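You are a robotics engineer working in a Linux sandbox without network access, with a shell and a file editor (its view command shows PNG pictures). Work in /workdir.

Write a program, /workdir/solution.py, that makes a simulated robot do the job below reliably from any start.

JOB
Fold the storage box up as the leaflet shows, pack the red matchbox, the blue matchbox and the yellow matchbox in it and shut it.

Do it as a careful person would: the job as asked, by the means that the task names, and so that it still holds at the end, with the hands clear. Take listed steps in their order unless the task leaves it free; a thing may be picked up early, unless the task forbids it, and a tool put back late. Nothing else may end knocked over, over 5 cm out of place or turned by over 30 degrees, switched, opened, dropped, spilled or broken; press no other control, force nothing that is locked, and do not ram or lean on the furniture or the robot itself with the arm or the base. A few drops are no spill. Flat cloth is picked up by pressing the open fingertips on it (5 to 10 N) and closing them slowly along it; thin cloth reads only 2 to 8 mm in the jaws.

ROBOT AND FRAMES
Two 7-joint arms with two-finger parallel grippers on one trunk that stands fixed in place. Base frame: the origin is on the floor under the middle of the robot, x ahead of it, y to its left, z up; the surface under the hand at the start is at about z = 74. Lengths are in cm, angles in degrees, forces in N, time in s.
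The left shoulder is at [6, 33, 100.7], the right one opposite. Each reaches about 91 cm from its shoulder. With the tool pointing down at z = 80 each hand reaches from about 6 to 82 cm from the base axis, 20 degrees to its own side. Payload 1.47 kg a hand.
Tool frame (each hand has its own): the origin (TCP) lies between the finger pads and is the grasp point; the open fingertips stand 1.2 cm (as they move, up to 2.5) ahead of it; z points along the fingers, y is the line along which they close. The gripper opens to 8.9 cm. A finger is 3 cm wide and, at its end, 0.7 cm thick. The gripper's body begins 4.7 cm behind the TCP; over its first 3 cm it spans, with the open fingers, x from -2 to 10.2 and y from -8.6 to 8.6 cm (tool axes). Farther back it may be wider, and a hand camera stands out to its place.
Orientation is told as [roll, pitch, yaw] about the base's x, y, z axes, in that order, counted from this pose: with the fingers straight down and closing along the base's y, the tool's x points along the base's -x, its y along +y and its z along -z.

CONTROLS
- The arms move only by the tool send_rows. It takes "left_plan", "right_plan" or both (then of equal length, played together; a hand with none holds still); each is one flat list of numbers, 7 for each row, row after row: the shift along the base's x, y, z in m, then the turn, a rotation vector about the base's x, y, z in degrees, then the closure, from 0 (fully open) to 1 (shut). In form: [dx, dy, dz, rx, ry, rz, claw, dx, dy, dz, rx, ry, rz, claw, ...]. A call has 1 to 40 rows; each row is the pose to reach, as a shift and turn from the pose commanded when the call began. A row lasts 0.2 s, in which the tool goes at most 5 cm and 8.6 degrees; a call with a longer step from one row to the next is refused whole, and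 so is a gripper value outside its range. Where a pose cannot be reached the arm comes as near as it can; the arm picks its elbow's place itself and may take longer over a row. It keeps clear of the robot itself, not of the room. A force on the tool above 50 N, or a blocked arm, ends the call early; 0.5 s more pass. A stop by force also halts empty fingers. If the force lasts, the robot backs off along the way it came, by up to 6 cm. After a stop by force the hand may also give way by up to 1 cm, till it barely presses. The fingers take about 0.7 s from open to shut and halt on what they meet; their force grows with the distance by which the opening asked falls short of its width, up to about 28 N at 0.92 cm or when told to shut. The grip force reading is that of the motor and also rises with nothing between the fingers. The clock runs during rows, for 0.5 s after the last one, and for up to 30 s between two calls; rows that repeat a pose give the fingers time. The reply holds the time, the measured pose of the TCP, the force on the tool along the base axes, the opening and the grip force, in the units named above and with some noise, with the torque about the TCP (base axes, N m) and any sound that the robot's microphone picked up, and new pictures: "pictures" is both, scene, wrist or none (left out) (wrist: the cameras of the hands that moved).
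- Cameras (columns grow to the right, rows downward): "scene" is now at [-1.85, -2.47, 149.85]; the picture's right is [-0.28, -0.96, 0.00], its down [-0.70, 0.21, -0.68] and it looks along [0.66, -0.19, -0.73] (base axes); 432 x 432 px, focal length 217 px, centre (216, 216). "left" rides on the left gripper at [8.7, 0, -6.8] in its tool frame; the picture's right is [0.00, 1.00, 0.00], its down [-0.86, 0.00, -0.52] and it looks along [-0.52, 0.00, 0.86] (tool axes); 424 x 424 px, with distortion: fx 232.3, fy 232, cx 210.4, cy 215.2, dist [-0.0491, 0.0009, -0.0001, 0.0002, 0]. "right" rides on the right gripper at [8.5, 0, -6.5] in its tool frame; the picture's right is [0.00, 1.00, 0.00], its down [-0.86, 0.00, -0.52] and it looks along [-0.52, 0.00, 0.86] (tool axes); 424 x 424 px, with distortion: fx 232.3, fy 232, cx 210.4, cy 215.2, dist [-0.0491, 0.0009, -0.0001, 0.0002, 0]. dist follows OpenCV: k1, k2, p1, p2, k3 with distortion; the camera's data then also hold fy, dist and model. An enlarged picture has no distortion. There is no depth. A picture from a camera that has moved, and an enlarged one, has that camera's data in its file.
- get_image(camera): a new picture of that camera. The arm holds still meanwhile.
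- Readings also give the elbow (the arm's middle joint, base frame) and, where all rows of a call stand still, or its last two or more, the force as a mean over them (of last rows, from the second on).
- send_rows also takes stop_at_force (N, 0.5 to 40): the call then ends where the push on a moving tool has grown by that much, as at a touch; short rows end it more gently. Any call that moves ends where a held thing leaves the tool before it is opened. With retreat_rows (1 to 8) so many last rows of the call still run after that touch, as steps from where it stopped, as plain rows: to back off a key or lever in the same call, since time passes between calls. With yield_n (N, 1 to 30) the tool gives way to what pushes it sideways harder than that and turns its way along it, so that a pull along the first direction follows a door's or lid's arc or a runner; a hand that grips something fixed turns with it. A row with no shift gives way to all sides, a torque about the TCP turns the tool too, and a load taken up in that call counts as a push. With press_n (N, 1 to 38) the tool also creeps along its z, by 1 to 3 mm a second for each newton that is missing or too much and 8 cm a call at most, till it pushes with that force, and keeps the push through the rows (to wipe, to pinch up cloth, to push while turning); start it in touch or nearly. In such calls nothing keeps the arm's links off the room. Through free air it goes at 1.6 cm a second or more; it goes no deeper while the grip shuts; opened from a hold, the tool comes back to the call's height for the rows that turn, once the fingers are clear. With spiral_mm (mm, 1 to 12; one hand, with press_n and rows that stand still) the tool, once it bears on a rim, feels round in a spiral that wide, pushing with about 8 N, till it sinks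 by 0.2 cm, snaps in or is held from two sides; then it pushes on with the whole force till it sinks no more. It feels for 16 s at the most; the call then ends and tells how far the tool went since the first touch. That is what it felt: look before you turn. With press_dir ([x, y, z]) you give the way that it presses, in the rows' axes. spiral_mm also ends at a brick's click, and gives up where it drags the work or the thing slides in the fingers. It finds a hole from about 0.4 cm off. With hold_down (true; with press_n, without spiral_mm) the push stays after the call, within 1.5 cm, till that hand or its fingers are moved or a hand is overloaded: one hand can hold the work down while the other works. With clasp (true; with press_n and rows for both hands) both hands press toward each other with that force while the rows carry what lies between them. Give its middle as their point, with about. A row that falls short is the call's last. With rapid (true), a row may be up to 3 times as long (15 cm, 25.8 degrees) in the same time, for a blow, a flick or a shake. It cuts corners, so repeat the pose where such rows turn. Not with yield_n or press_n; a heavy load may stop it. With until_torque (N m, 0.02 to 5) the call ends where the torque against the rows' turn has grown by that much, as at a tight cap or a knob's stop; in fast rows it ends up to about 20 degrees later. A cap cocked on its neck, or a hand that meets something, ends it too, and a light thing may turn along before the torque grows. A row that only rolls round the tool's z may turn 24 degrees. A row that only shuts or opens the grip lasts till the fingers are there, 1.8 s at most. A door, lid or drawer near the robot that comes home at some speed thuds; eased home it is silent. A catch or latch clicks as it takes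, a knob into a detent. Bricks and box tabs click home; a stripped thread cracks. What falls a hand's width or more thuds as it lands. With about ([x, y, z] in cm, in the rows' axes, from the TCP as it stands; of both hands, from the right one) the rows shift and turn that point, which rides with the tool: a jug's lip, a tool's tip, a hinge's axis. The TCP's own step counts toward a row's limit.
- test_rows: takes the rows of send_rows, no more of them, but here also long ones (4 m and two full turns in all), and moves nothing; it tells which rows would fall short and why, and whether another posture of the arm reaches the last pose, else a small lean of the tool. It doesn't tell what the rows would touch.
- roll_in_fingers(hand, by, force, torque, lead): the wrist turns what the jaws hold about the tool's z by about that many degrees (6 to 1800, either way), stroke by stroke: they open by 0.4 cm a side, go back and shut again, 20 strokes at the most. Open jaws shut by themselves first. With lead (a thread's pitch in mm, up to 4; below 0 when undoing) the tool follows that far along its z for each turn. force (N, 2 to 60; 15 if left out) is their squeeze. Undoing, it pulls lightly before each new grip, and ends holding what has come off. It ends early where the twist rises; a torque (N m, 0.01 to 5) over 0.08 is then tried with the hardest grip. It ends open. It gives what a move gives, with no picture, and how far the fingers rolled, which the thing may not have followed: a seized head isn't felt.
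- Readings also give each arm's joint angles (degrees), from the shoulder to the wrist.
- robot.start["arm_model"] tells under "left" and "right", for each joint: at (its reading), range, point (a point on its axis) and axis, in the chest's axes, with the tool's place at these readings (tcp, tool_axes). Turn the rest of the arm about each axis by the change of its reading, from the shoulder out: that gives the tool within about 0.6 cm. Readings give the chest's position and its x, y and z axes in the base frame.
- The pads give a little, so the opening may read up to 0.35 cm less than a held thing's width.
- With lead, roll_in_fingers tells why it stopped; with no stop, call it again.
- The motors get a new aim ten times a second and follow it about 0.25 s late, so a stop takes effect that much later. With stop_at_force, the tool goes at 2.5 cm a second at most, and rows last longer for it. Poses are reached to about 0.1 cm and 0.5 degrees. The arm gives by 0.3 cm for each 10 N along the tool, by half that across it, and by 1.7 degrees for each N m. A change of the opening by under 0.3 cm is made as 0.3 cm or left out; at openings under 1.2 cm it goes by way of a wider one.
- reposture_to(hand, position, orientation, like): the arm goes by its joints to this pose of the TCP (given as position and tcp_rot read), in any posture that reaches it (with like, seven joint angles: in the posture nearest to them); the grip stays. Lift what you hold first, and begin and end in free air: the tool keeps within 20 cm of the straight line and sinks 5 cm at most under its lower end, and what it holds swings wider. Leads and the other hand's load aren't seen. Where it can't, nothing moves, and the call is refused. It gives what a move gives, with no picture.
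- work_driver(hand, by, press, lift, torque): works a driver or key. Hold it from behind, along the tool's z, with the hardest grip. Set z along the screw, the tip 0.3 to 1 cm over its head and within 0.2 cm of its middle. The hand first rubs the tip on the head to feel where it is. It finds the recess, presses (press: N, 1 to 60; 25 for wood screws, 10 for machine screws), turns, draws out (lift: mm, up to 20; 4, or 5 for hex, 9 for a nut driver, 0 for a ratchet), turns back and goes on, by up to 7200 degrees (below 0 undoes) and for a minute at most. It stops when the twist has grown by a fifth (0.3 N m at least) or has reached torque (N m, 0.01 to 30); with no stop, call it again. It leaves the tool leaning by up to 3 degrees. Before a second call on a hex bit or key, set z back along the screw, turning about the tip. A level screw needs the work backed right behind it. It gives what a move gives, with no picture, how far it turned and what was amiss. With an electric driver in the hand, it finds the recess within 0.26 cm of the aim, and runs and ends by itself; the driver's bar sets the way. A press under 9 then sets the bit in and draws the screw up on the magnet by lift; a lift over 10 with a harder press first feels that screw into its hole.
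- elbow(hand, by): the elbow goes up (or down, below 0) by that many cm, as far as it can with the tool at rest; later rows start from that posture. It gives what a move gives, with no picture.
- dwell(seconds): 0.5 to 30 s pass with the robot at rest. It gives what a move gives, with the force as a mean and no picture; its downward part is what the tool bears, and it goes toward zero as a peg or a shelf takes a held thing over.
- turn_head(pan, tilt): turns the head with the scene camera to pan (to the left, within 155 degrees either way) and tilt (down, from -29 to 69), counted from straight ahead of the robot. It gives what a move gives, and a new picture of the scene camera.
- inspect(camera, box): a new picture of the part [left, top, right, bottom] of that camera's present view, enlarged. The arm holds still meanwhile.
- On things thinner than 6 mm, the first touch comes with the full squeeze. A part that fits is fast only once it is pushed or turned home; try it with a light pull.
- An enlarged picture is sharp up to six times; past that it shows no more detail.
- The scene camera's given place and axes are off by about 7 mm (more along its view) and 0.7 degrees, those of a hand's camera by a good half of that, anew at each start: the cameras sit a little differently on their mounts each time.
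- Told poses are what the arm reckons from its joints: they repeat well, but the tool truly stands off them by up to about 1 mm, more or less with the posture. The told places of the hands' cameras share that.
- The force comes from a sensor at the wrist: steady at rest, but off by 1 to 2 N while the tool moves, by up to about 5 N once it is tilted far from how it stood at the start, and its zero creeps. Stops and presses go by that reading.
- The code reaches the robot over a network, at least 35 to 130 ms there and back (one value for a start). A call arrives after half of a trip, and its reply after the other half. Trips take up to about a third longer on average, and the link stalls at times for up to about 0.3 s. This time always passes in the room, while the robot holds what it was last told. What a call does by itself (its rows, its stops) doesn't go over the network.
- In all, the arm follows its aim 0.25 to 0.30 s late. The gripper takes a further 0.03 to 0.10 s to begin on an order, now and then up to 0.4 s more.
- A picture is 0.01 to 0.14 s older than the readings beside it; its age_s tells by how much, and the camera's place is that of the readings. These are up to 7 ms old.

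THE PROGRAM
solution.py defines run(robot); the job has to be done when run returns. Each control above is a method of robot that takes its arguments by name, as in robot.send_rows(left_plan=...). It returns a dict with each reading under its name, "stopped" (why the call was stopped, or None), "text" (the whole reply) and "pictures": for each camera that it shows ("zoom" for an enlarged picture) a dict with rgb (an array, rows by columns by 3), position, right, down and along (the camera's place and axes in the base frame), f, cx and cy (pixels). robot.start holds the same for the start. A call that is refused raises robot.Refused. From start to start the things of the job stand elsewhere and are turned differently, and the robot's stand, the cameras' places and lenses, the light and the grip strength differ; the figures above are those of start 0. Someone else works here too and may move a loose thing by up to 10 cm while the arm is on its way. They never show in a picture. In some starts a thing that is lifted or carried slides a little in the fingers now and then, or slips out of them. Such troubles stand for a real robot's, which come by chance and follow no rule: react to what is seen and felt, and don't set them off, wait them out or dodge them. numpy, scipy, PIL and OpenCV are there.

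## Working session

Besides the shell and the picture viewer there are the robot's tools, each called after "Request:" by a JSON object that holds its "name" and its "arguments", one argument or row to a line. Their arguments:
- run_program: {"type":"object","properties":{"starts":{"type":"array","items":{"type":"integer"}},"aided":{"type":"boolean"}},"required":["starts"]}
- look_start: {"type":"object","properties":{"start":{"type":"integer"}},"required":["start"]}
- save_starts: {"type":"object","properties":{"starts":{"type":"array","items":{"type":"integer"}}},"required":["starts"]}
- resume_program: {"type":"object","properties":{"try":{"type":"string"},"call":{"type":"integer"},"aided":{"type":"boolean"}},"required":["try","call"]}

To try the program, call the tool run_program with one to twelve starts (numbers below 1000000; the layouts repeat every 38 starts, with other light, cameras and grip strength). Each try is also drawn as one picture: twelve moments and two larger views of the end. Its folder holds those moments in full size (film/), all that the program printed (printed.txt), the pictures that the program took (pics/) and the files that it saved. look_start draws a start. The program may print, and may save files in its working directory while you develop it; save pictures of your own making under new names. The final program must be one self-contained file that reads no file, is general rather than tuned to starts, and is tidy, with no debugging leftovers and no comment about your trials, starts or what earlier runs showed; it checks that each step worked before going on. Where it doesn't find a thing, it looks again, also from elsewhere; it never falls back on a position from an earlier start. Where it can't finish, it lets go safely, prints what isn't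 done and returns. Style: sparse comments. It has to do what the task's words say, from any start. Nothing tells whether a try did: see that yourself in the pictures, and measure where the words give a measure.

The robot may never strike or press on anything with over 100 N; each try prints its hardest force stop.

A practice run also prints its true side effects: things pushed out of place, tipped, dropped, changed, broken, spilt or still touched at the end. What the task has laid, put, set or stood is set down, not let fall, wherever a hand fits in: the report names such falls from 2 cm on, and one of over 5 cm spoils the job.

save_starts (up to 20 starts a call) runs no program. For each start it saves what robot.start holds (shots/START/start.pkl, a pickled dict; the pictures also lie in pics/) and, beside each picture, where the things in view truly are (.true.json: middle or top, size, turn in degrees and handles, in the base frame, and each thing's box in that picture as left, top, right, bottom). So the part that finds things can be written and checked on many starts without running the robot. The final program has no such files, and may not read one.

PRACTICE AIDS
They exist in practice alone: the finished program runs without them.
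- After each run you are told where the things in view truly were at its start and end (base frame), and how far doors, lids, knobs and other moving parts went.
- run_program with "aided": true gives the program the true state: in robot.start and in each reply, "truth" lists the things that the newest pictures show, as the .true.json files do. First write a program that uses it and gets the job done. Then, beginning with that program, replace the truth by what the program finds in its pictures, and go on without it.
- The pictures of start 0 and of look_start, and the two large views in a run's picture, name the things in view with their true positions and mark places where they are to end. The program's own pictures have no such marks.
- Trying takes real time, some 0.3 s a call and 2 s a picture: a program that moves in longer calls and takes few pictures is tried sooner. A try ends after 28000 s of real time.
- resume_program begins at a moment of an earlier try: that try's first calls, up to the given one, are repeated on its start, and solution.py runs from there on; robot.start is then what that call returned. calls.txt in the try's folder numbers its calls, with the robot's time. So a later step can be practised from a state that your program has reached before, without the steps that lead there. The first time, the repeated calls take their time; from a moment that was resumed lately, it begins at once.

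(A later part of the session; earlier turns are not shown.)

```bash
cd /workdir; ls; ls runs | tail -15; wc src/*; cat src/a_core.py
```

```text
__pycache__
dev
mk.sh
mont.py
pics
runs
shots
solution.py
src
start0
tmp
068_start4
068_start5
068_start7
068_start8
068_start9
069_start20
069_start21
069_start22
069_start23
069_start24
069_start25
069_start26
069_start27
069_start28
069_start29
  258  1227  9609 src/a_core.py
   48   344  2392 src/b1_card.py
  251  1918 14021 src/b2_see.py
   85   578  3372 src/c_moves.py
  379  2264 18306 src/d_fold.py
  289  1730 14414 src/e_pack.py
    1     5    25 src/t.py
   19   170  1365 src/t1.py
   18   175  1134 src/t2.py
   22   172  1356 src/t3.py
   83   812  5868 src/x_dbg.py
   42   311  2919 src/y_aid.py
 1495  9706 74781 total
"""Folds the mailer box, packs the three matchboxes in it and shuts it.

Lengths are in cm and angles in degrees. A hand pose is [tip x, y, z, lean x, lean y, yaw, opening].
The box frame has X to the right, Y toward the lid and its origin under the middle of the floor;
a side s is 1 for the right and -1 for the left.
"""
import re
from functools import partial
from types import SimpleNamespace

import cv2
import numpy as np
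from numpy.linalg import norm
from scipy import ndimage
from scipy.spatial.transform import Rotation

TABLE = 74.0
OPEN = 8.88
SHOULDER, WRIST, REACH = np.array([6, 33, 100.7]), 26.9, 63.8
DOWN = np.diag([-1.0, 1.0, -1.0])
HAND = {1: 'right', -1: 'left'}
COLOURS = ('blue', 'red', 'yellow')
MATCHBOX, LABEL = np.array([5.4, 3.8, 1.7]), (3.7, 1.9)


class Trouble(Exception):
    pass


class OutOfReach(Trouble):
    pass


def vec(*values):
    return np.array(values, float)


def sin(a):
    return np.sin(np.radians(a))


def cos(a):
    return np.cos(np.radians(a))


def heading(a):
    return vec(cos(a), sin(a), 0)


def turn(*v):
    return Rotation.from_rotvec(np.radians(v)).as_matrix()


def rotvec(matrix):
    return np.degrees(Rotation.from_matrix(matrix).as_rotvec())


def wrap(a, period=360):
    return (a + period / 2) % period - period / 2


# ---------------------------------------------------------------- hands

def tip_ahead(width):
    return np.sqrt(5.5 ** 2 - (width / 2 - 0.86) ** 2) - 2.97


def tool_axes(q):
    return turn(-q[4], q[3], 0) @ turn(0, 0, q[5]) @ DOWN


def tool_pose(q):
    axes = tool_axes(q)
    return q[:3] - axes[:, 2] * tip_ahead(q[6]), axes


def pose_of(tip, axes, near_yaw, width):
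    a = np.cross([0, 0, 1], -axes[:, 2])
    a *= np.degrees(np.arccos(np.clip(-axes[2, 2], -1, 1))) / max(norm(a), 1e-9)
    yaw = near_yaw + rotvec(turn(*-a) @ axes @ DOWN @ turn(0, 0, -near_yaw))[2]
    return vec(*tip, a[1], -a[0], yaw, width)


def shifted(q, by=(0, 0, 0), width=None):
    return vec(*(q[:3] + by), *q[3:6], q[6] if width is None else width)


def raised(q, height, width=None):
    return shifted(q, (0, 0, height), width)


def stretch(q):
    """How far the right wrist would be from its shoulder."""
    axis = tool_axes(q)[:, 2]
    arm = q[:3] - WRIST * axis - SHOULDER * (1, -1, 1)
    return np.hypot(arm @ axis, norm(np.cross(arm, axis)) - 7.6)


def bearing(point, s=1):
    """The direction of the point from the shoulder."""
    return np.degrees(np.arctan2(point[1] + s * SHOULDER[1], point[0] - SHOULDER[0]))


def within_reach(q):
    while stretch(q) > REACH - 1:
        q = shifted(q, -0.5 * heading(bearing(q)))
    return q


def usual_joints(s, q):
    """Roughly the joint angles at q with the elbow on top."""
    a = bearing(q[:3] - WRIST * tool_axes(q)[:, 2], s)
    return vec(s * a, 0, 0, 105, 0, 70, s * (180 + a - q[5]))


class Frame:
    """Where the box stands; turned is 0 when its lid points straight away from the robot."""

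    def __init__(self, x, y, turned):
        self.origin, self.turned, self.axes = vec(x, y, TABLE), turned, turn(0, 0, turned - 90)

    def way(self, *v):
        return self.axes @ v

    def at(self, *p):
        return self.origin + self.axes @ p

    def local(self, p):
        return (p - self.origin) @ self.axes

    def pose(self, p, lean=(0, 0), yaw=0, width=0):
        return vec(*self.at(*p), *self.way(*lean, 0)[:2], yaw + self.turned, width)

    def finger(self, p, lean, yaw, width, side):
        """The pose that puts the tip of the finger on the given side at p."""
        q = self.pose(p, lean, yaw, width)
        across = tool_axes(q)[:, 1]
        return shifted(q, -across * np.sign(across @ self.way(*side)) * width / 2)

    def corner(self, p, lean, way):
        """The pose that puts at p the corner of the shut fingers that leads along the way."""
        q = self.pose(p, lean)
        axes = tool_axes(q)
        return shifted(q, -axes @ (np.sign(self.way(*way) @ axes) * (1.55, 0.59, 0)))


class Arms:
    def __init__(self, robot):
        self.robot, self.last, self.pose, self.clicks = robot, robot.start, {}, 0
        for hand in HAND.values():
            self.pose[hand] = vec(0, 0, 0, 0, 0, 145, OPEN)
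            self.sync(hand)

    def measured(self, hand):
        axes = Rotation.from_euler('xyz', self.last[hand + '_tcp_rot'], degrees=True).as_matrix() @ DOWN
        return vec(*self.last[hand + '_position']), axes

    def sync(self, hand):
        point, axes = self.measured(hand)
        yaw, width = self.pose[hand][5:]
        self.pose[hand] = pose_of(point + axes[:, 2] * tip_ahead(width), axes, yaw, width)

    def width(self, hand):
        return self.last[hand + '_grip_width']

    def force(self, hand):
        return vec(*self.last[hand + '_wrist_force'])

    def rows(self, hand, path, step, swing):
        rows, start = [], self.pose[hand]
        for goal in path:
            poses = [tool_pose(start + (goal - start) * f) for f in np.linspace(0, 1, 9)]
            need = [max(norm(b[0] - a[0]) / step, norm(rotvec(b[1] @ a[1].T)) / swing) for a, b in zip(poses, poses[1:])]
            n = int(np.ceil(max(8 * max(need), abs(goal[6] - start[6]) / 2.5, 1) - 1e-6))
            rows += [start + (goal - start) * k / n for k in range(1, n + 1)]
            start = goal
        return rows

    def plan(self, hand, rows):
        point, axes = tool_pose(self.pose[hand])
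        numbers = []
        for q in rows:
            p, a = tool_pose(q)
            numbers += [*(p - point) / 100, *rotvec(a @ axes.T), np.clip(1 - q[6] / OPEN, 0, 1)]
        return {hand + '_plan': [float(x) for x in numbers]}

    def go(self, hand, *path, step=4.0, swing=7.5, wait=0, until_lost=False, **options):
        """Moves through the poses, by at most step and swing a row; tells whether a touch ended the move."""
        rows = self.rows(hand, path, step, swing)
        rows += [rows[-1]] * wait
        for _ in range(len(rows) // 40 + 6):
            part = rows[:40]
            self.last = self.robot.send_rows(**self.plan(hand, part), **options)
            self.pose[hand], text = part[-1].copy(), self.last['text']
            self.clicks += text.count('click')
            (point, axes), (aim, aim_axes) = self.measured(hand), tool_pose(part[-1])
            off, skew = norm(point - aim), norm(rotvec(axes @ aim_axes.T))
            short = 'out of reach' in text or norm(self.force(hand)) < 4 and (off > 0.15 or skew > 1)
            if self.last['stopped'] or 'press_n' in options or short:
                self.sync(hand)
            if 'left the tool' in text and until_lost and self.width(hand) < self.pose[hand][6] + 0.15:
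                return True
            if 'left the tool' in text or 'out of reach' in text and (off > 1.5 or skew > 12):
                done = min(max(map(int, re.findall(r'row (\d+)', text))), len(part))
                self.pose[hand][6] = part[done - 1][6]
                rows = self.rows(hand, rows[min(done, len(rows) - 1):], 4.8, 8.2)
            elif self.last['stopped']:
                if 'stop_at_force' not in options:
                    raise Trouble('a move of the %s hand was stopped by force' % hand)
                return True
            elif len(rows) > 40:
                rows = rows[40:]
            else:
                return False
        raise OutOfReach('the %s hand could not reach its pose' % hand)

    def by(self, hand, shift=(0, 0, 0), width=None, **options):
        return self.go(hand, shifted(self.pose[hand], shift, width), **options)

    def twisted(self, s):
        """Whether the arm has flipped or wound up, which would take it to its limits or to the other arm."""
        off = abs(self.last[HAND[s] + '_joint angles'] - usual_joints(s, self.pose[HAND[s]]))
        return max(off[2], off[4], off[6]) > 65 or self.last[HAND[s] + '_joint angles'][5] < 15

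    def untwist(self, s, q):
        """Takes the arm by its joints to its usual posture at q, or near there."""
        hand = HAND[s]
        for shift in ((0, 0, 0), (0, -5 * s, 3), (-5, 0, 6)):
            goal = shifted(q, shift)
            point, axes = tool_pose(goal)
            self.by(hand, (0, 0, max(goal[2] - self.pose[hand][2], 0)))
            try:
                self.last = self.robot.reposture_to(
                    hand=hand, position=point.tolist(), like=usual_joints(s, goal).clip(-165, 165).tolist(),
                    orientation=Rotation.from_matrix(axes @ DOWN).as_euler('xyz', degrees=True).tolist())
            except self.robot.Refused:
                continue
            self.pose[hand][5] = q[5]
            return self.sync(hand)

    def dwell(self, seconds):
        self.last = self.robot.dwell(seconds=seconds)

    def press(self, hand, q, force, stay=True):
        self.go(hand, raised(q, 8), raised(q, 3))
        if self.by(hand, (0, 0, -2.2), step=0.5, stop_at_force=6) or not self.by(hand, (0, 0, -1.7), step=0.3, stop_at_force=2):
            raise Trouble('the %s hand did not find the card where it was seen' % hand)
        self.by(hand, press_n=force, hold_down=stay, press_dir=[0, 0, -1], wait=2)

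    def draw_back(self, hand):
        """Sets down what the hand carries, loosens its fingers and draws it back along them."""
        self.sync(hand)
        q, width = self.pose[hand], self.width(hand)
        if width > max(3, q[6] + 0.25):
            self.by(hand, (0, 0, TABLE - q[2]), step=0.5, stop_at_force=4)
        if q[2] < TABLE + 16:
            self.by(hand, width=min(width + 1.5, OPEN), wait=2)
            self.by(hand, -9 * tool_axes(q)[:, 2], stop_at_force=15)
```

```bash
cd /workdir; cat src/c_moves.py src/d_fold.py
```

```text
# ---------------------------------------------------------------- poses at the box

GRIP, LEAN = 3.8, 7


def outward(s):
    """The yaw that turns the hand's camera to side s."""
    return 180 - 90 * s


def resting(box, s, yaw):
    return box.pose((s * 22, -5, 17), (s * 20, 0), yaw - box.turned)


def slanted(box, s, p, lean=45):
    return box.pose((s * p[0], p[1], p[2]), (s * lean, 0))


def front_grip(box, s, width=0, lean=0, tipped=0, out=0):
    """The pinch on the front wall, with the box tipped onto its edge on side s."""
    x, z = 8.57 - GRIP, 2.0 * cos(out)
    p = (s * (8.57 - x * cos(tipped) + z * sin(tipped)), -HALF - 2 * sin(out) - width / 12,
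         (x + 0.35) * sin(tipped) + z * cos(tipped))
    return box.pose(p, (s * (lean + tipped), -out), outward(s), width)


def lid_grip(box, s, width=0, back=0, y=HALF):
    return box.pose((s * (8.0 + back * sin(27)), y, 12.4 + back * cos(27)), (s * 27, 0), outward(s), width)


def side_jaws(box, s, x, z, lean, width, back=8):
    """Jaws across the wall on side s, with the inner finger's tip at x, z."""
    axes = box.axes @ turn(0, s * lean, 0) @ turn(back, 0, 0) @ turn(0, 0, 90) @ DOWN
    tip = box.at(s * (x + width / 2 * cos(lean)), -0.4, z - width / 2 * sin(lean))
    return pose_of(tip, axes, box.turned, width)


def under_side(box, s, angle, radius, width=0):
    return side_jaws(box, s, 8.9 + radius * cos(angle), radius * sin(angle), 45, width)


def rolling(box, s, angle):
    """The inner finger rolls the inner wall over by the angle while the outer one backs the outer wall."""
    radius = 2.75 - 0.4 * min(angle / 100, 1)
    hinge, radius = (8.57, radius) if angle <= 90 else (8.1, radius - 0.47)
    off = 0.1 + 0.59 * sin(max(45 - angle, 0))
    x, z = hinge - radius * sin(angle) + off * cos(angle), 5.65 + radius * cos(angle) + off * sin(angle)
    lean = min(45, (180 - angle) / 2)
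    return side_jaws(box, s, x, z, lean, 4.1 if angle < 90 else (8.72 - x) / cos(lean))


def closing(box, s, angle, z, lean):
    x = 8.1 - (0.1 + (5.45 - z) * sin(180 - angle)) / cos(180 - angle)
    return side_jaws(box, s, x, z + 0.2, lean, (8.62 - x) / cos(lean))


def behind_flap(box, s, hinge, angle, radius, z, end=1, lean=45):
    """A finger behind a flap on an upright crease at the back (end 1) or front (end -1), folded by the angle."""
    y = 5.45 - radius * sin(angle) + 1.55 * np.clip((90 - angle) / 25, -1, 1)
    return slanted(box, s, (hinge + radius * cos(angle), end * y, z), lean)


def corner_at(box, y, z, edge):
    return slanted(box, 1, (3, y - edge * 1.55, z + 0.38), 40)


def on_lid(box, angle, radius, off=0.1):
    return corner_at(box, HALF - radius * sin(angle) + off * cos(angle), 5.45 + radius * cos(angle) + off * sin(angle), -1)


def on_tuck(box, angle, bend, radius, off=0.1, edge=1):
    total = angle + bend
    return corner_at(box, HALF - 10.4 * sin(angle) - radius * sin(total) + off * cos(total),
                     5.45 + 10.4 * cos(angle) + radius * cos(total) + off * sin(total), edge)


def touching(q):
    """The pose that has the lowest part of the shut fingertips where q has their middle."""
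    axes = tool_axes(q)[:, :2]
    return shifted(q, axes @ (np.tanh(15 * axes[2]) * (1.55, 0.6)))


def gap_to(matchbox, point):
    return max(abs((point[:2] - matchbox[:2]) @ turn(0, 0, matchbox[2])[:2, :2]) - MATCHBOX[:2] / 2)

# ---------------------------------------------------------------- the job

class Bench:
    """What is known of the table, and the ways to look at it."""

    def __init__(self, robot):
        self.robot, self.arms = robot, Arms(robot)
        self.mount, self.gains = np.zeros(6), 1
        self.box = self.mat = None
        self.angles, self.matchboxes = {}, {}
        self.parked, self.packed = [], []

    def view(self):
        return View(self.robot.get_image(camera='right')['pictures']['right'], self.mount, self.gains)

    def travel(self, goal, height=18):
        """Takes the empty right hand to the goal, over everything on the table."""
        arms, top = self.arms, TABLE + height
        try:
            arms.go('right', *[within_reach(raised(q, top - q[2])) for q in (arms.pose['right'], goal) if q[2] < top - 1], goal, wait=1)
        except OutOfReach:
            arms.untwist(1, within_reach(raised(goal, max(TABLE + 30 - goal[2], 0))))
            arms.go('right', goal, wait=1)

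    def peer(self, point, height=26, yaw=None):
        """A picture of the point from above, or from as near to that as the arm gets."""
        aimed = yaw is None
        yaw = max(bearing(point) + 25, 10) if aimed else yaw
        above = vec(max(point[0], 32), point[1], TABLE + height) + 3 * heading(yaw)
        for short in range(60):
            way = heading(bearing(above))
            q = vec(*(above - short * way), *-way[:2] * min(1.3 * short, 22) * aimed, yaw, OPEN)
            if stretch(q) < REACH - 2 and (self.mat is None or q[0] < self.mat.back - 4):
                break
        self.travel(q, 24)
        return self.view()

    def survey(self):
        """Finds the blank, the mat and the matchboxes, and from three sides of the blank how the camera sits."""
        self.arms.untwist(-1, vec(32, 20, 106, 0, 0, 0, 0))
        turns = np.arange(-180, 180, 4)
        rough = find_box(View(self.robot.start['pictures']['scene']), Frame(55, -25, 0), {}, 55, turns)
        for place in ([rough.origin] if rough else []) + [(40, -28), (62, -28), (50, -5), (50, -50)]:
            views = [self.peer(place, 38)]
            box = find_box(views[0], Frame(*place[:2], 0), {}, 50, turns)
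            if box is None:
                continue
            views += [self.peer(box.at(0, 5, 0), 26, 190), self.peer(box.origin + (8, 8, 0), 30, 95)]
            self.gains = card_gains(views, box)
            views = [View(view.picture, gains=self.gains) for view in views]
            self.box, _, self.mount = fit(views, box, {}, (), (10, 7, 4, 2.5, 2), np.zeros(6))
            if sum(borne_out(view, self.box, {}) for view in views) > 1:
                break
        else:
            raise Trouble('the flat box was not found')
        mat = self.mat = find_mat(views, self.box.at(0, 6, 0))
        for colour in COLOURS:
            seen = (find_matchbox(view, mat, colour, (mat.edge + 20, mat.left - 22), 32) for view in views[::-1])
            self.matchboxes[colour] = next((m for m in seen if m is not None), None)
            if self.matchboxes[colour] is None:
                self.locate(colour)

    def spot(self, view, colour, near, half):
        for labelled in (True, False):
            seen = find_matchbox(view, self.mat, colour, near, half, labelled)
            if seen is not None:
                self.matchboxes[colour] = seen
                return True
        return False

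    def locate(self, colour):
        mat, known = self.mat, self.matchboxes[colour]
        places = [(mat.edge + x, y) for y in (mat.left - 3, mat.left - 24, mat.right + 5, mat.right - 14) for x in (34, 12)]
        if known is not None:
            places = [known[:2]] + sorted(places, key=lambda place: norm(place - known[:2]))
        if not any(self.spot(self.peer(place), colour, place, 18) for place in places):
            raise Trouble('the %s matchbox was not found' % colour)

    def rest(self, s, yaw=None):
        """Takes the hand up beside the box; with a yaw, makes it ready for the next step."""
        arms, hand = self.arms, HAND[s]
        goal = resting(self.box, s, arms.pose[hand][5])
        arms.go(hand, goal)
        if yaw is not None or arms.twisted(s):
            goal[5] = 135 if yaw is None else self.box.turned + yaw
            if arms.twisted(s) or abs(goal[5] - arms.pose[hand][5]) > 120:
                arms.untwist(s, raised(goal, 12))
            arms.go(hand, goal)

    def measure(self, expected=None):
        """Finds the box again from above; the folds just made are sought anywhere, but first where expected."""
        yaw = max(bearing(self.box.origin) + 22 - self.box.turned, 0)
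        for x, y, z in ((0, -7, 25.5), (4, -7, 31), (-3, -10.5, 33)):
            self.travel(self.box.pose((x - 8.5 * sin(yaw), y + 8.5 * cos(yaw), z), (0, -4), yaw, OPEN), 0)
            view = self.view()
            found = measure_box(view, self.box, {**self.angles, **(expected or {})}, expected or ())
            if found:
                self.box, self.angles = found
                return view
        raise Trouble('the box was not found as it should be')

    def look(self, expected=None):
        self.rest(-1)
        if self.arms.pose['right'][2] < TABLE + 22:
            self.rest(1)
        view = self.measure(expected)
        self.rest(1)
        return view


class Folding(Bench):
    def pinch(self, s, lean=0, width=5):
        arms, hand, start = self.arms, HAND[s], front_grip(self.box, s, width, lean)
        self.rest(s, outward(s))
        arms.go(hand, raised(start, 9), start, wait=1)
        arms.go(hand, *[front_grip(self.box, s, width * f, lean) for f in (0.6, 0.3, 0)], wait=3)
        if not 0.08 < arms.width(hand) < 0.5:
            raise Trouble('the front wall is not in the fingers')

    def guide(self, s, *path, **options):
        """Moves the hand that pinches the front wall."""
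        if self.arms.go(HAND[s], *path, until_lost=True, **options) or self.arms.width(HAND[s]) < 0.08:
            raise Trouble('the front wall slipped out of the fingers')

    def let_go(self, s):
        self.arms.by(HAND[s], self.box.way(0, -0.25, 0), 3, wait=2)
        self.arms.by(HAND[s], (0, 0, 8))

    def hold_lid(self, s, at=HALF):
        arms, box, hand = self.arms, self.box, HAND[s]
        axes, shift = folded(self.angles)['lid']
        y = (axes @ (0, 17.7, 0) + shift)[1] - 0.4
        self.rest(s, outward(s))
        arms.go(hand, lid_grip(box, s, 6, 9, y), lid_grip(box, s, 6, 0, y), wait=1)
        arms.go(hand, lid_grip(box, s, 3, 0, (y + at) / 2), lid_grip(box, s, 1.3, 0, at), lid_grip(box, s, 0, 0, at), step=1, wait=3)
        if not 0.08 < arms.width(hand) < 0.7:
            raise Trouble('the lid is not in the fingers')

    def free_lid(self, s):
        self.arms.by(HAND[s], width=5, wait=2)
        self.arms.go(HAND[s], lid_grip(self.box, s, 5, 9))

    def lean_out(self, s):
        """Lowers the hand beside the box before it leans, so that its elbow swings out the short way."""
        self.arms.go(HAND[s], *[slanted(self.box, s, (22.5, -1.5, 7), lean) for lean in (20, 45)])

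    def front_wall(self):
        arms, box = self.arms, self.box

        def pad(angle, depth, out=0):
            lean = min(27, 90 - angle)
            p = (-5.5, -HALF - 0.1 - 5.25 * cos(angle) + depth * sin(lean) - out, 0.1 + 5.3 * sin(angle) - depth * cos(lean))
            return box.finger(p, (0, -lean), 270, OPEN, (0, -1, 0))

        def over(angle):
            return box.finger((-5.5, -HALF - 4.3 * cos(angle), 0.2 + 4.3 * sin(angle)), (0, 0), 270, OPEN, (0, -1, 0))

        self.rest(1, 90)
        self.rest(-1, 270)
        arms.press('right', box.pose((5.5, 1.5, 0.6), (22, 8), 90), 15)
        arms.go('left', raised(pad(0, -3, 0.9), 10))
        arms.go('left', pad(0, -3, 0.9), pad(0, 2.2, 0.9), step=2)
        arms.go('left', *[pad(a, 2.2 - a / 75) for a in (0, 10, 20, 35, 50, 63, 76, 90)],
                *[over(a) for a in (105, 120, 132, 144, 153)], step=1.5)
        arms.dwell(12)
        arms.go('left', over(110), raised(over(80), 4))
        self.rest(-1)
        arms.by('right', (1, 0, 8))

    def crease_back(self):
        arms, box = self.arms, self.box

        def arc(a):
            return box.pose((GRIP, HALF - 10.7 * cos(a) + 2 * sin(0.6 * a), 10.7 * sin(a) + 2 * cos(0.6 * a)), (0, 0.6 * a), 90)

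        self.pinch(1)
        self.rest(-1, 270)
        arms.press('left', box.pose((-6, 8.7, 0.6), (-27, 0), 270), 6)
        self.guide(1, *[arc(a) for a in range(10, 61, 10)], step=1.5, wait=12)
        arms.go('left', box.pose((-7, 9, 8), (-27, 0), 270), box.pose((-8, 7, 17), (-27, 0), 270), box.pose((-20, -2, 18), (-20, 0), 270))
        self.guide(1, *[arc(a) for a in range(50, -1, -10)], step=2)

    def back_wall(self):
        arms, box = self.arms, self.box

        def lift(a):
            return box.pose((9.5, 6.9 + 13.2 * cos(a), max(1.2, 13.2 * sin(a) - 3.8)), (45, min(a / 3 - 20, 0)))

        def push(a):
            radius = np.interp(a, (100, 125), (9.5, 4.5))
            return box.corner((8.25, HALF + radius * cos(a) + 0.1 * sin(a), 0.1 + radius * sin(a) - 0.1 * cos(a)),
                              (49, np.interp(a, (75, 115), (12, 0))), (0, -sin(a), cos(a)))

        creased = self.angles.get('back', 0) > 12
        if creased:
            self.rest(-1, 270)
        else:
            self.crease_back()
        arms.press('left', box.pose((-6, 0, 0.6), (-25, -5), 270), 15)
        if not creased:
            self.let_go(1)
        self.rest(1, 0)
        arms.go('right', *[box.pose(p, (45, -11)) for p in ((17, 17.5, 7), (14.8, 18, 1.2), (10.5, 18.3, 1.2))], step=3)
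        arms.go('right', lift(30), lift(45), lift(60), push(75), push(87), step=2, wait=10)
        arms.go('right', push(75), lift(60), lift(38), step=3)
        arms.go('left', box.pose((-8, 0, 7), (-25, -5), 270))
        arms.press('left', box.pose((-17, 0, 0.2), (-10, 0), 270, 6.6), 20)
        arms.go('right', lift(45), lift(60), *[push(a) for a in (75, 88, 100, 112, 125, 137)], step=2)
        arms.go('right', push(146), push(158), step=0.3, stop_at_force=10)
        arms.dwell(12)
        arms.go('right', *[push(a) for a in (137, 125, 112, 100, 88, 80)], slanted(box, 1, (14.5, 9, 10)), step=2)
        arms.by('left', (0, 0, 8))

    def ear(self, s, end, most):
        arms, box, hand = self.arms, self.box, HAND[s]

        def at(angle, radius=3.1):
            q = behind_flap(box, s, 8.8, angle, radius, 1.6, end)
            if end > 0:  # lean away from the lid's wing
                late = np.clip((angle - 90) / 60, 0, 1)
                q[2:5] = q[2] + 1 + 0.6 * late, *box.way(s * (45 - 23 * late), -18 - 9 * late, 0)[:2]
            return q

        start = shifted(at(0, 3.8), box.way(0, end * 1.7, 0))
        arms.go(hand, *[shifted(start, box.way(s * x, y, z)) for x, y, z in ((4, -3, 13), (3, 0, 7), (2, 0, 0))], start)
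        arms.go(hand, at(0, 3.8), at(25, 3.7), at(50, 3.4), *[at(a) for a in (70, 90, 115, 140, most)], step=1.5, wait=4)
        arms.go(hand, at(140), at(110), at(80), shifted(at(80), box.way(s * 7, 0, 6)))

    def back_ear(self, s):
        self.pinch(s)
        self.hold_lid(-s)
        self.let_go(s)
        self.rest(s, 0)
        self.ear(s, 1, 165)
        if s > 0:  # lifting the lid bends this wing into the side wall's way
            self.arms.go('right', *[slanted(self.box, 1, (x, y, 11.5)) for x, y in ((15, 2), (11, 2), (11, 5.4))], step=1.5, wait=5)
            self.arms.go('right', *[slanted(self.box, 1, (x, 2, 11.5)) for x in (11, 15)])
        self.free_lid(-s)

    def front_ear(self, s):
        self.rest(s, 0)
        self.pinch(-s, 14)
        self.lean_out(s)
        self.ear(s, -1, 162)
        self.let_go(-s)

    def outer_wall(self, s):
        arms, box, hand = self.arms, self.box, HAND[s]
        self.rest(s, 0)
        self.pinch(-s)
        self.guide(-s, front_grip(box, -s, 0, 0, 12, 3))
        self.lean_out(s)
        arms.go(hand, slanted(box, s, (22.5, -1.5, 1)), slanted(box, s, (17.5, -1.5, 1)), step=2)
        self.guide(-s, front_grip(box, -s, 0, 0, 0, 2))
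        arms.go(hand, *[under_side(box, s, a, r) for a, r in ((25, 8.5), (45, 8.2), (65, 8), (78, 7), (87, 4.5))], step=1.5, wait=15)
        arms.go(hand, *[under_side(box, s, a, r) for a, r in ((75, 6), (55, 8), (35, 9), (30, 13))], step=3)
        self.let_go(-s)

    def inner_wall(self, s):
        arms, box, hand = self.arms, self.box, HAND[s]
        first = self.angles.get(HAND[-s] + ' inner') != 90
        if first:  # the back wall has to be kept upright till one side is locked
            self.pinch(s)
            self.hold_lid(-s, HALF + 0.4)
            self.let_go(s)
        else:
            self.pinch(-s, 22)
        self.rest(s, 0)
        arms.go(hand, slanted(box, s, (22, -1.5, 7), 20), under_side(box, s, 28, 14), under_side(box, s, 22, 9))
        arms.go(hand, under_side(box, s, 45, 8.2), under_side(box, s, 65, 8), under_side(box, s, 78, 8.2, 4.2), step=1.5)
        arms.go(hand, *[rolling(box, s, a) for a in range(0, 111, 10)], step=0.6, swing=4)
        for angle, z, lean in ((130, 3, 15), (145, 2, 8), (155, 1.3, 4), (163, 1, 2), (171, 1, 1), (180, 1, 0)):
            arms.go(hand, closing(box, s, angle, z, lean), step=0.4, swing=4, wait=2)
        self.seat_tabs(s)
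        arms.by(hand, (0, 0, 4))
        (self.free_lid if first else self.let_go)(-s)

    def clicked(self):
        """Whether both tabs of a wall have been heard to go home in this step."""
        return self.arms.clicks >= 2

    def seat_tabs(self, s):
        """Squeezes the double wall's foot over the slots and presses on its top, till the tabs click."""
        arms, box, hand = self.arms, self.box, HAND[s]
        for lean in (None, -2, 0):
            if lean is not None:
                arms.go(hand, side_jaws(box, s, 7.1, 7.5, lean, 2.5), wait=2)
                if arms.by(hand, (0, 0, -6.3), step=0.5, stop_at_force=5):
                    return arms.by(hand, (0, 0, 4))
            arms.by(hand, width=0, wait=6)
            arms.by(hand, width=2.5, wait=3)
            arms.by(hand, (0, 0, 6.5))
            if not self.clicked():
                arms.go(hand, side_jaws(box, s, 8.2, 7, 0, 0, 5), wait=2)
                arms.by(hand, (0, 0, -2), step=0.2, stop_at_force=10)
                arms.by(hand, (0, 0, 3))
            if self.clicked():
                return

    def wing(self, s):
        arms, box, hand = self.arms, self.box, HAND[s]

        def at(angle):
            return behind_flap(box, s, 8.25, angle, 2.9, 8.9, 1, 55)

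        start = slanted(box, s, (11.3, 8.5, 8.9), 55)
        self.rest(s, 0)
        self.pinch(-s, width=3)
        self.lean_out(s)
        arms.go(hand, shifted(start, box.way(s * 4.5, -6, 6)), shifted(start, box.way(s * 2.5, 0, 4)), start)
        arms.go(hand, *[at(a) for a in (0, 25, 50, 70, 90, 115, 140, 162)], step=1.5)
        arms.dwell(8)
        arms.go(hand, at(130), at(100), at(80), shifted(at(80), box.way(s * 7, 0, 3)))
        self.let_go(-s)

    def tuck(self):
        arms, box = self.arms, self.box

        def at(bend, off=0.1):
            return on_tuck(box, 0, bend, 3.6, off, np.clip((bend - 90) / 12, -1, 1))

        start = at(0, 1.5)
        self.rest(1, 0)
        self.hold_lid(-1)
        arms.go('right', shifted(start, box.way(14, -5, 0)), shifted(start, box.way(10, 0, 0)), start)
        arms.go('right', *[at(a) for a in (0, 25, 50, 78, 90, 102, 118)], step=1.5, wait=3)
        arms.go('right', at(100), at(80), at(45), shifted(at(45), box.way(10, 0, 2)))
        self.free_lid(-1)

    def shut(self):
        arms, box = self.arms, self.box
        self.rest(1, 0)
        self.rest(-1, 270)
        arms.press('left', box.pose((-8.1 - 1.55 * cos(25), 0, 5.55 - sin(25)), (-25, 0), 270, 6), 12)
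        start = on_lid(box, 0, 9.5, 1.5)
        arms.go('right', shifted(start, box.way(12, 0, 0)), start)
        arms.go('right', *[on_lid(box, a, 9.5) for a in (0, 15, 30, 45, 60, 72, 84)], step=2.5, wait=5)
        arms.go('right', on_lid(box, 72, 9.5), on_lid(box, 58, 10.4), on_tuck(box, 58, 62, 0), step=2.5)
        for part in (((60, 63, 1.5), (62, 67, 2.9)), ((60, 85, 3),), ((55, 100, 3), (54, 112, 3)), ((61, 112, 3),), ((69, 109, 3),)):
            arms.go('right', *[on_tuck(box, *p) for p in part], step=1.5)
        arms.by('right', box.way(0, -2, 0.5))
        arms.by('right', (0, 0, 6))
        arms.go('right', on_lid(box, 60, 9.5, 0.3), *[on_lid(box, a, 9.5) for a in (65, 75, 84)], step=1.5)
        arms.by('right', (0, 0, -1.6), step=0.3, stop_at_force=12)
        arms.by('right', (0, 0, 8))
        arms.by('left', box.way(-4, 0, 9))

    def drag(self, goal):
        """One stroke with the open fingers pressed on the blank, which slips and follows by about half."""
        arms, box, pivot = self.arms, self.box, (0, 3.5, 0)
        way, spin = goal.origin - box.origin, np.clip(goal.turned - box.turned, -19, 19)
        way *= min(1, 5 / max(norm(way), 1e-6))
        after = Frame(*(box.origin + way)[:2], box.turned + spin)
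        way = after.at(*pivot) - box.at(*pivot)
        start = shifted(box.pose(pivot, (0, 0), 90 - 0.8 * spin, OPEN), -0.55 * way)
        start[3] -= 3 * max(stretch(start) + 2 - REACH, 0)
        arms.press('right', start, 8, False)
        q, sway = arms.pose['right'], box.way(0, min(abs(spin) / 2, 3), 0)
        arms.go('right', *[q + vec(*(2.1 * way * t + sway * sin(720 * t)), 0, 0, 2.6 * spin * t, 0) for t in np.arange(1, 9) / 8],
                step=0.8, swing=6, press_n=8, press_dir=[0, 0, -1])
        arms.by('right', (0, 0, 4))
        self.box = after

    def bring(self, goal, near, straight):
        for _ in range(14):
            self.measure()
            off = abs(goal.origin - self.box.origin)
            if off[0] < near and off[1] < near + 1 and abs(self.box.turned) < straight:
                return
            self.drag(goal)
        raise Trouble('the flat box could not be slid into place')

    def carry_box(self, goal):
        self.arms.go('right', resting(goal, 1, self.arms.pose['right'][5]))
        self.pinch(-1)
        self.guide(-1, front_grip(goal, -1), step=1.5, swing=3, wait=2)
        self.box = goal
        self.let_go(-1)
```

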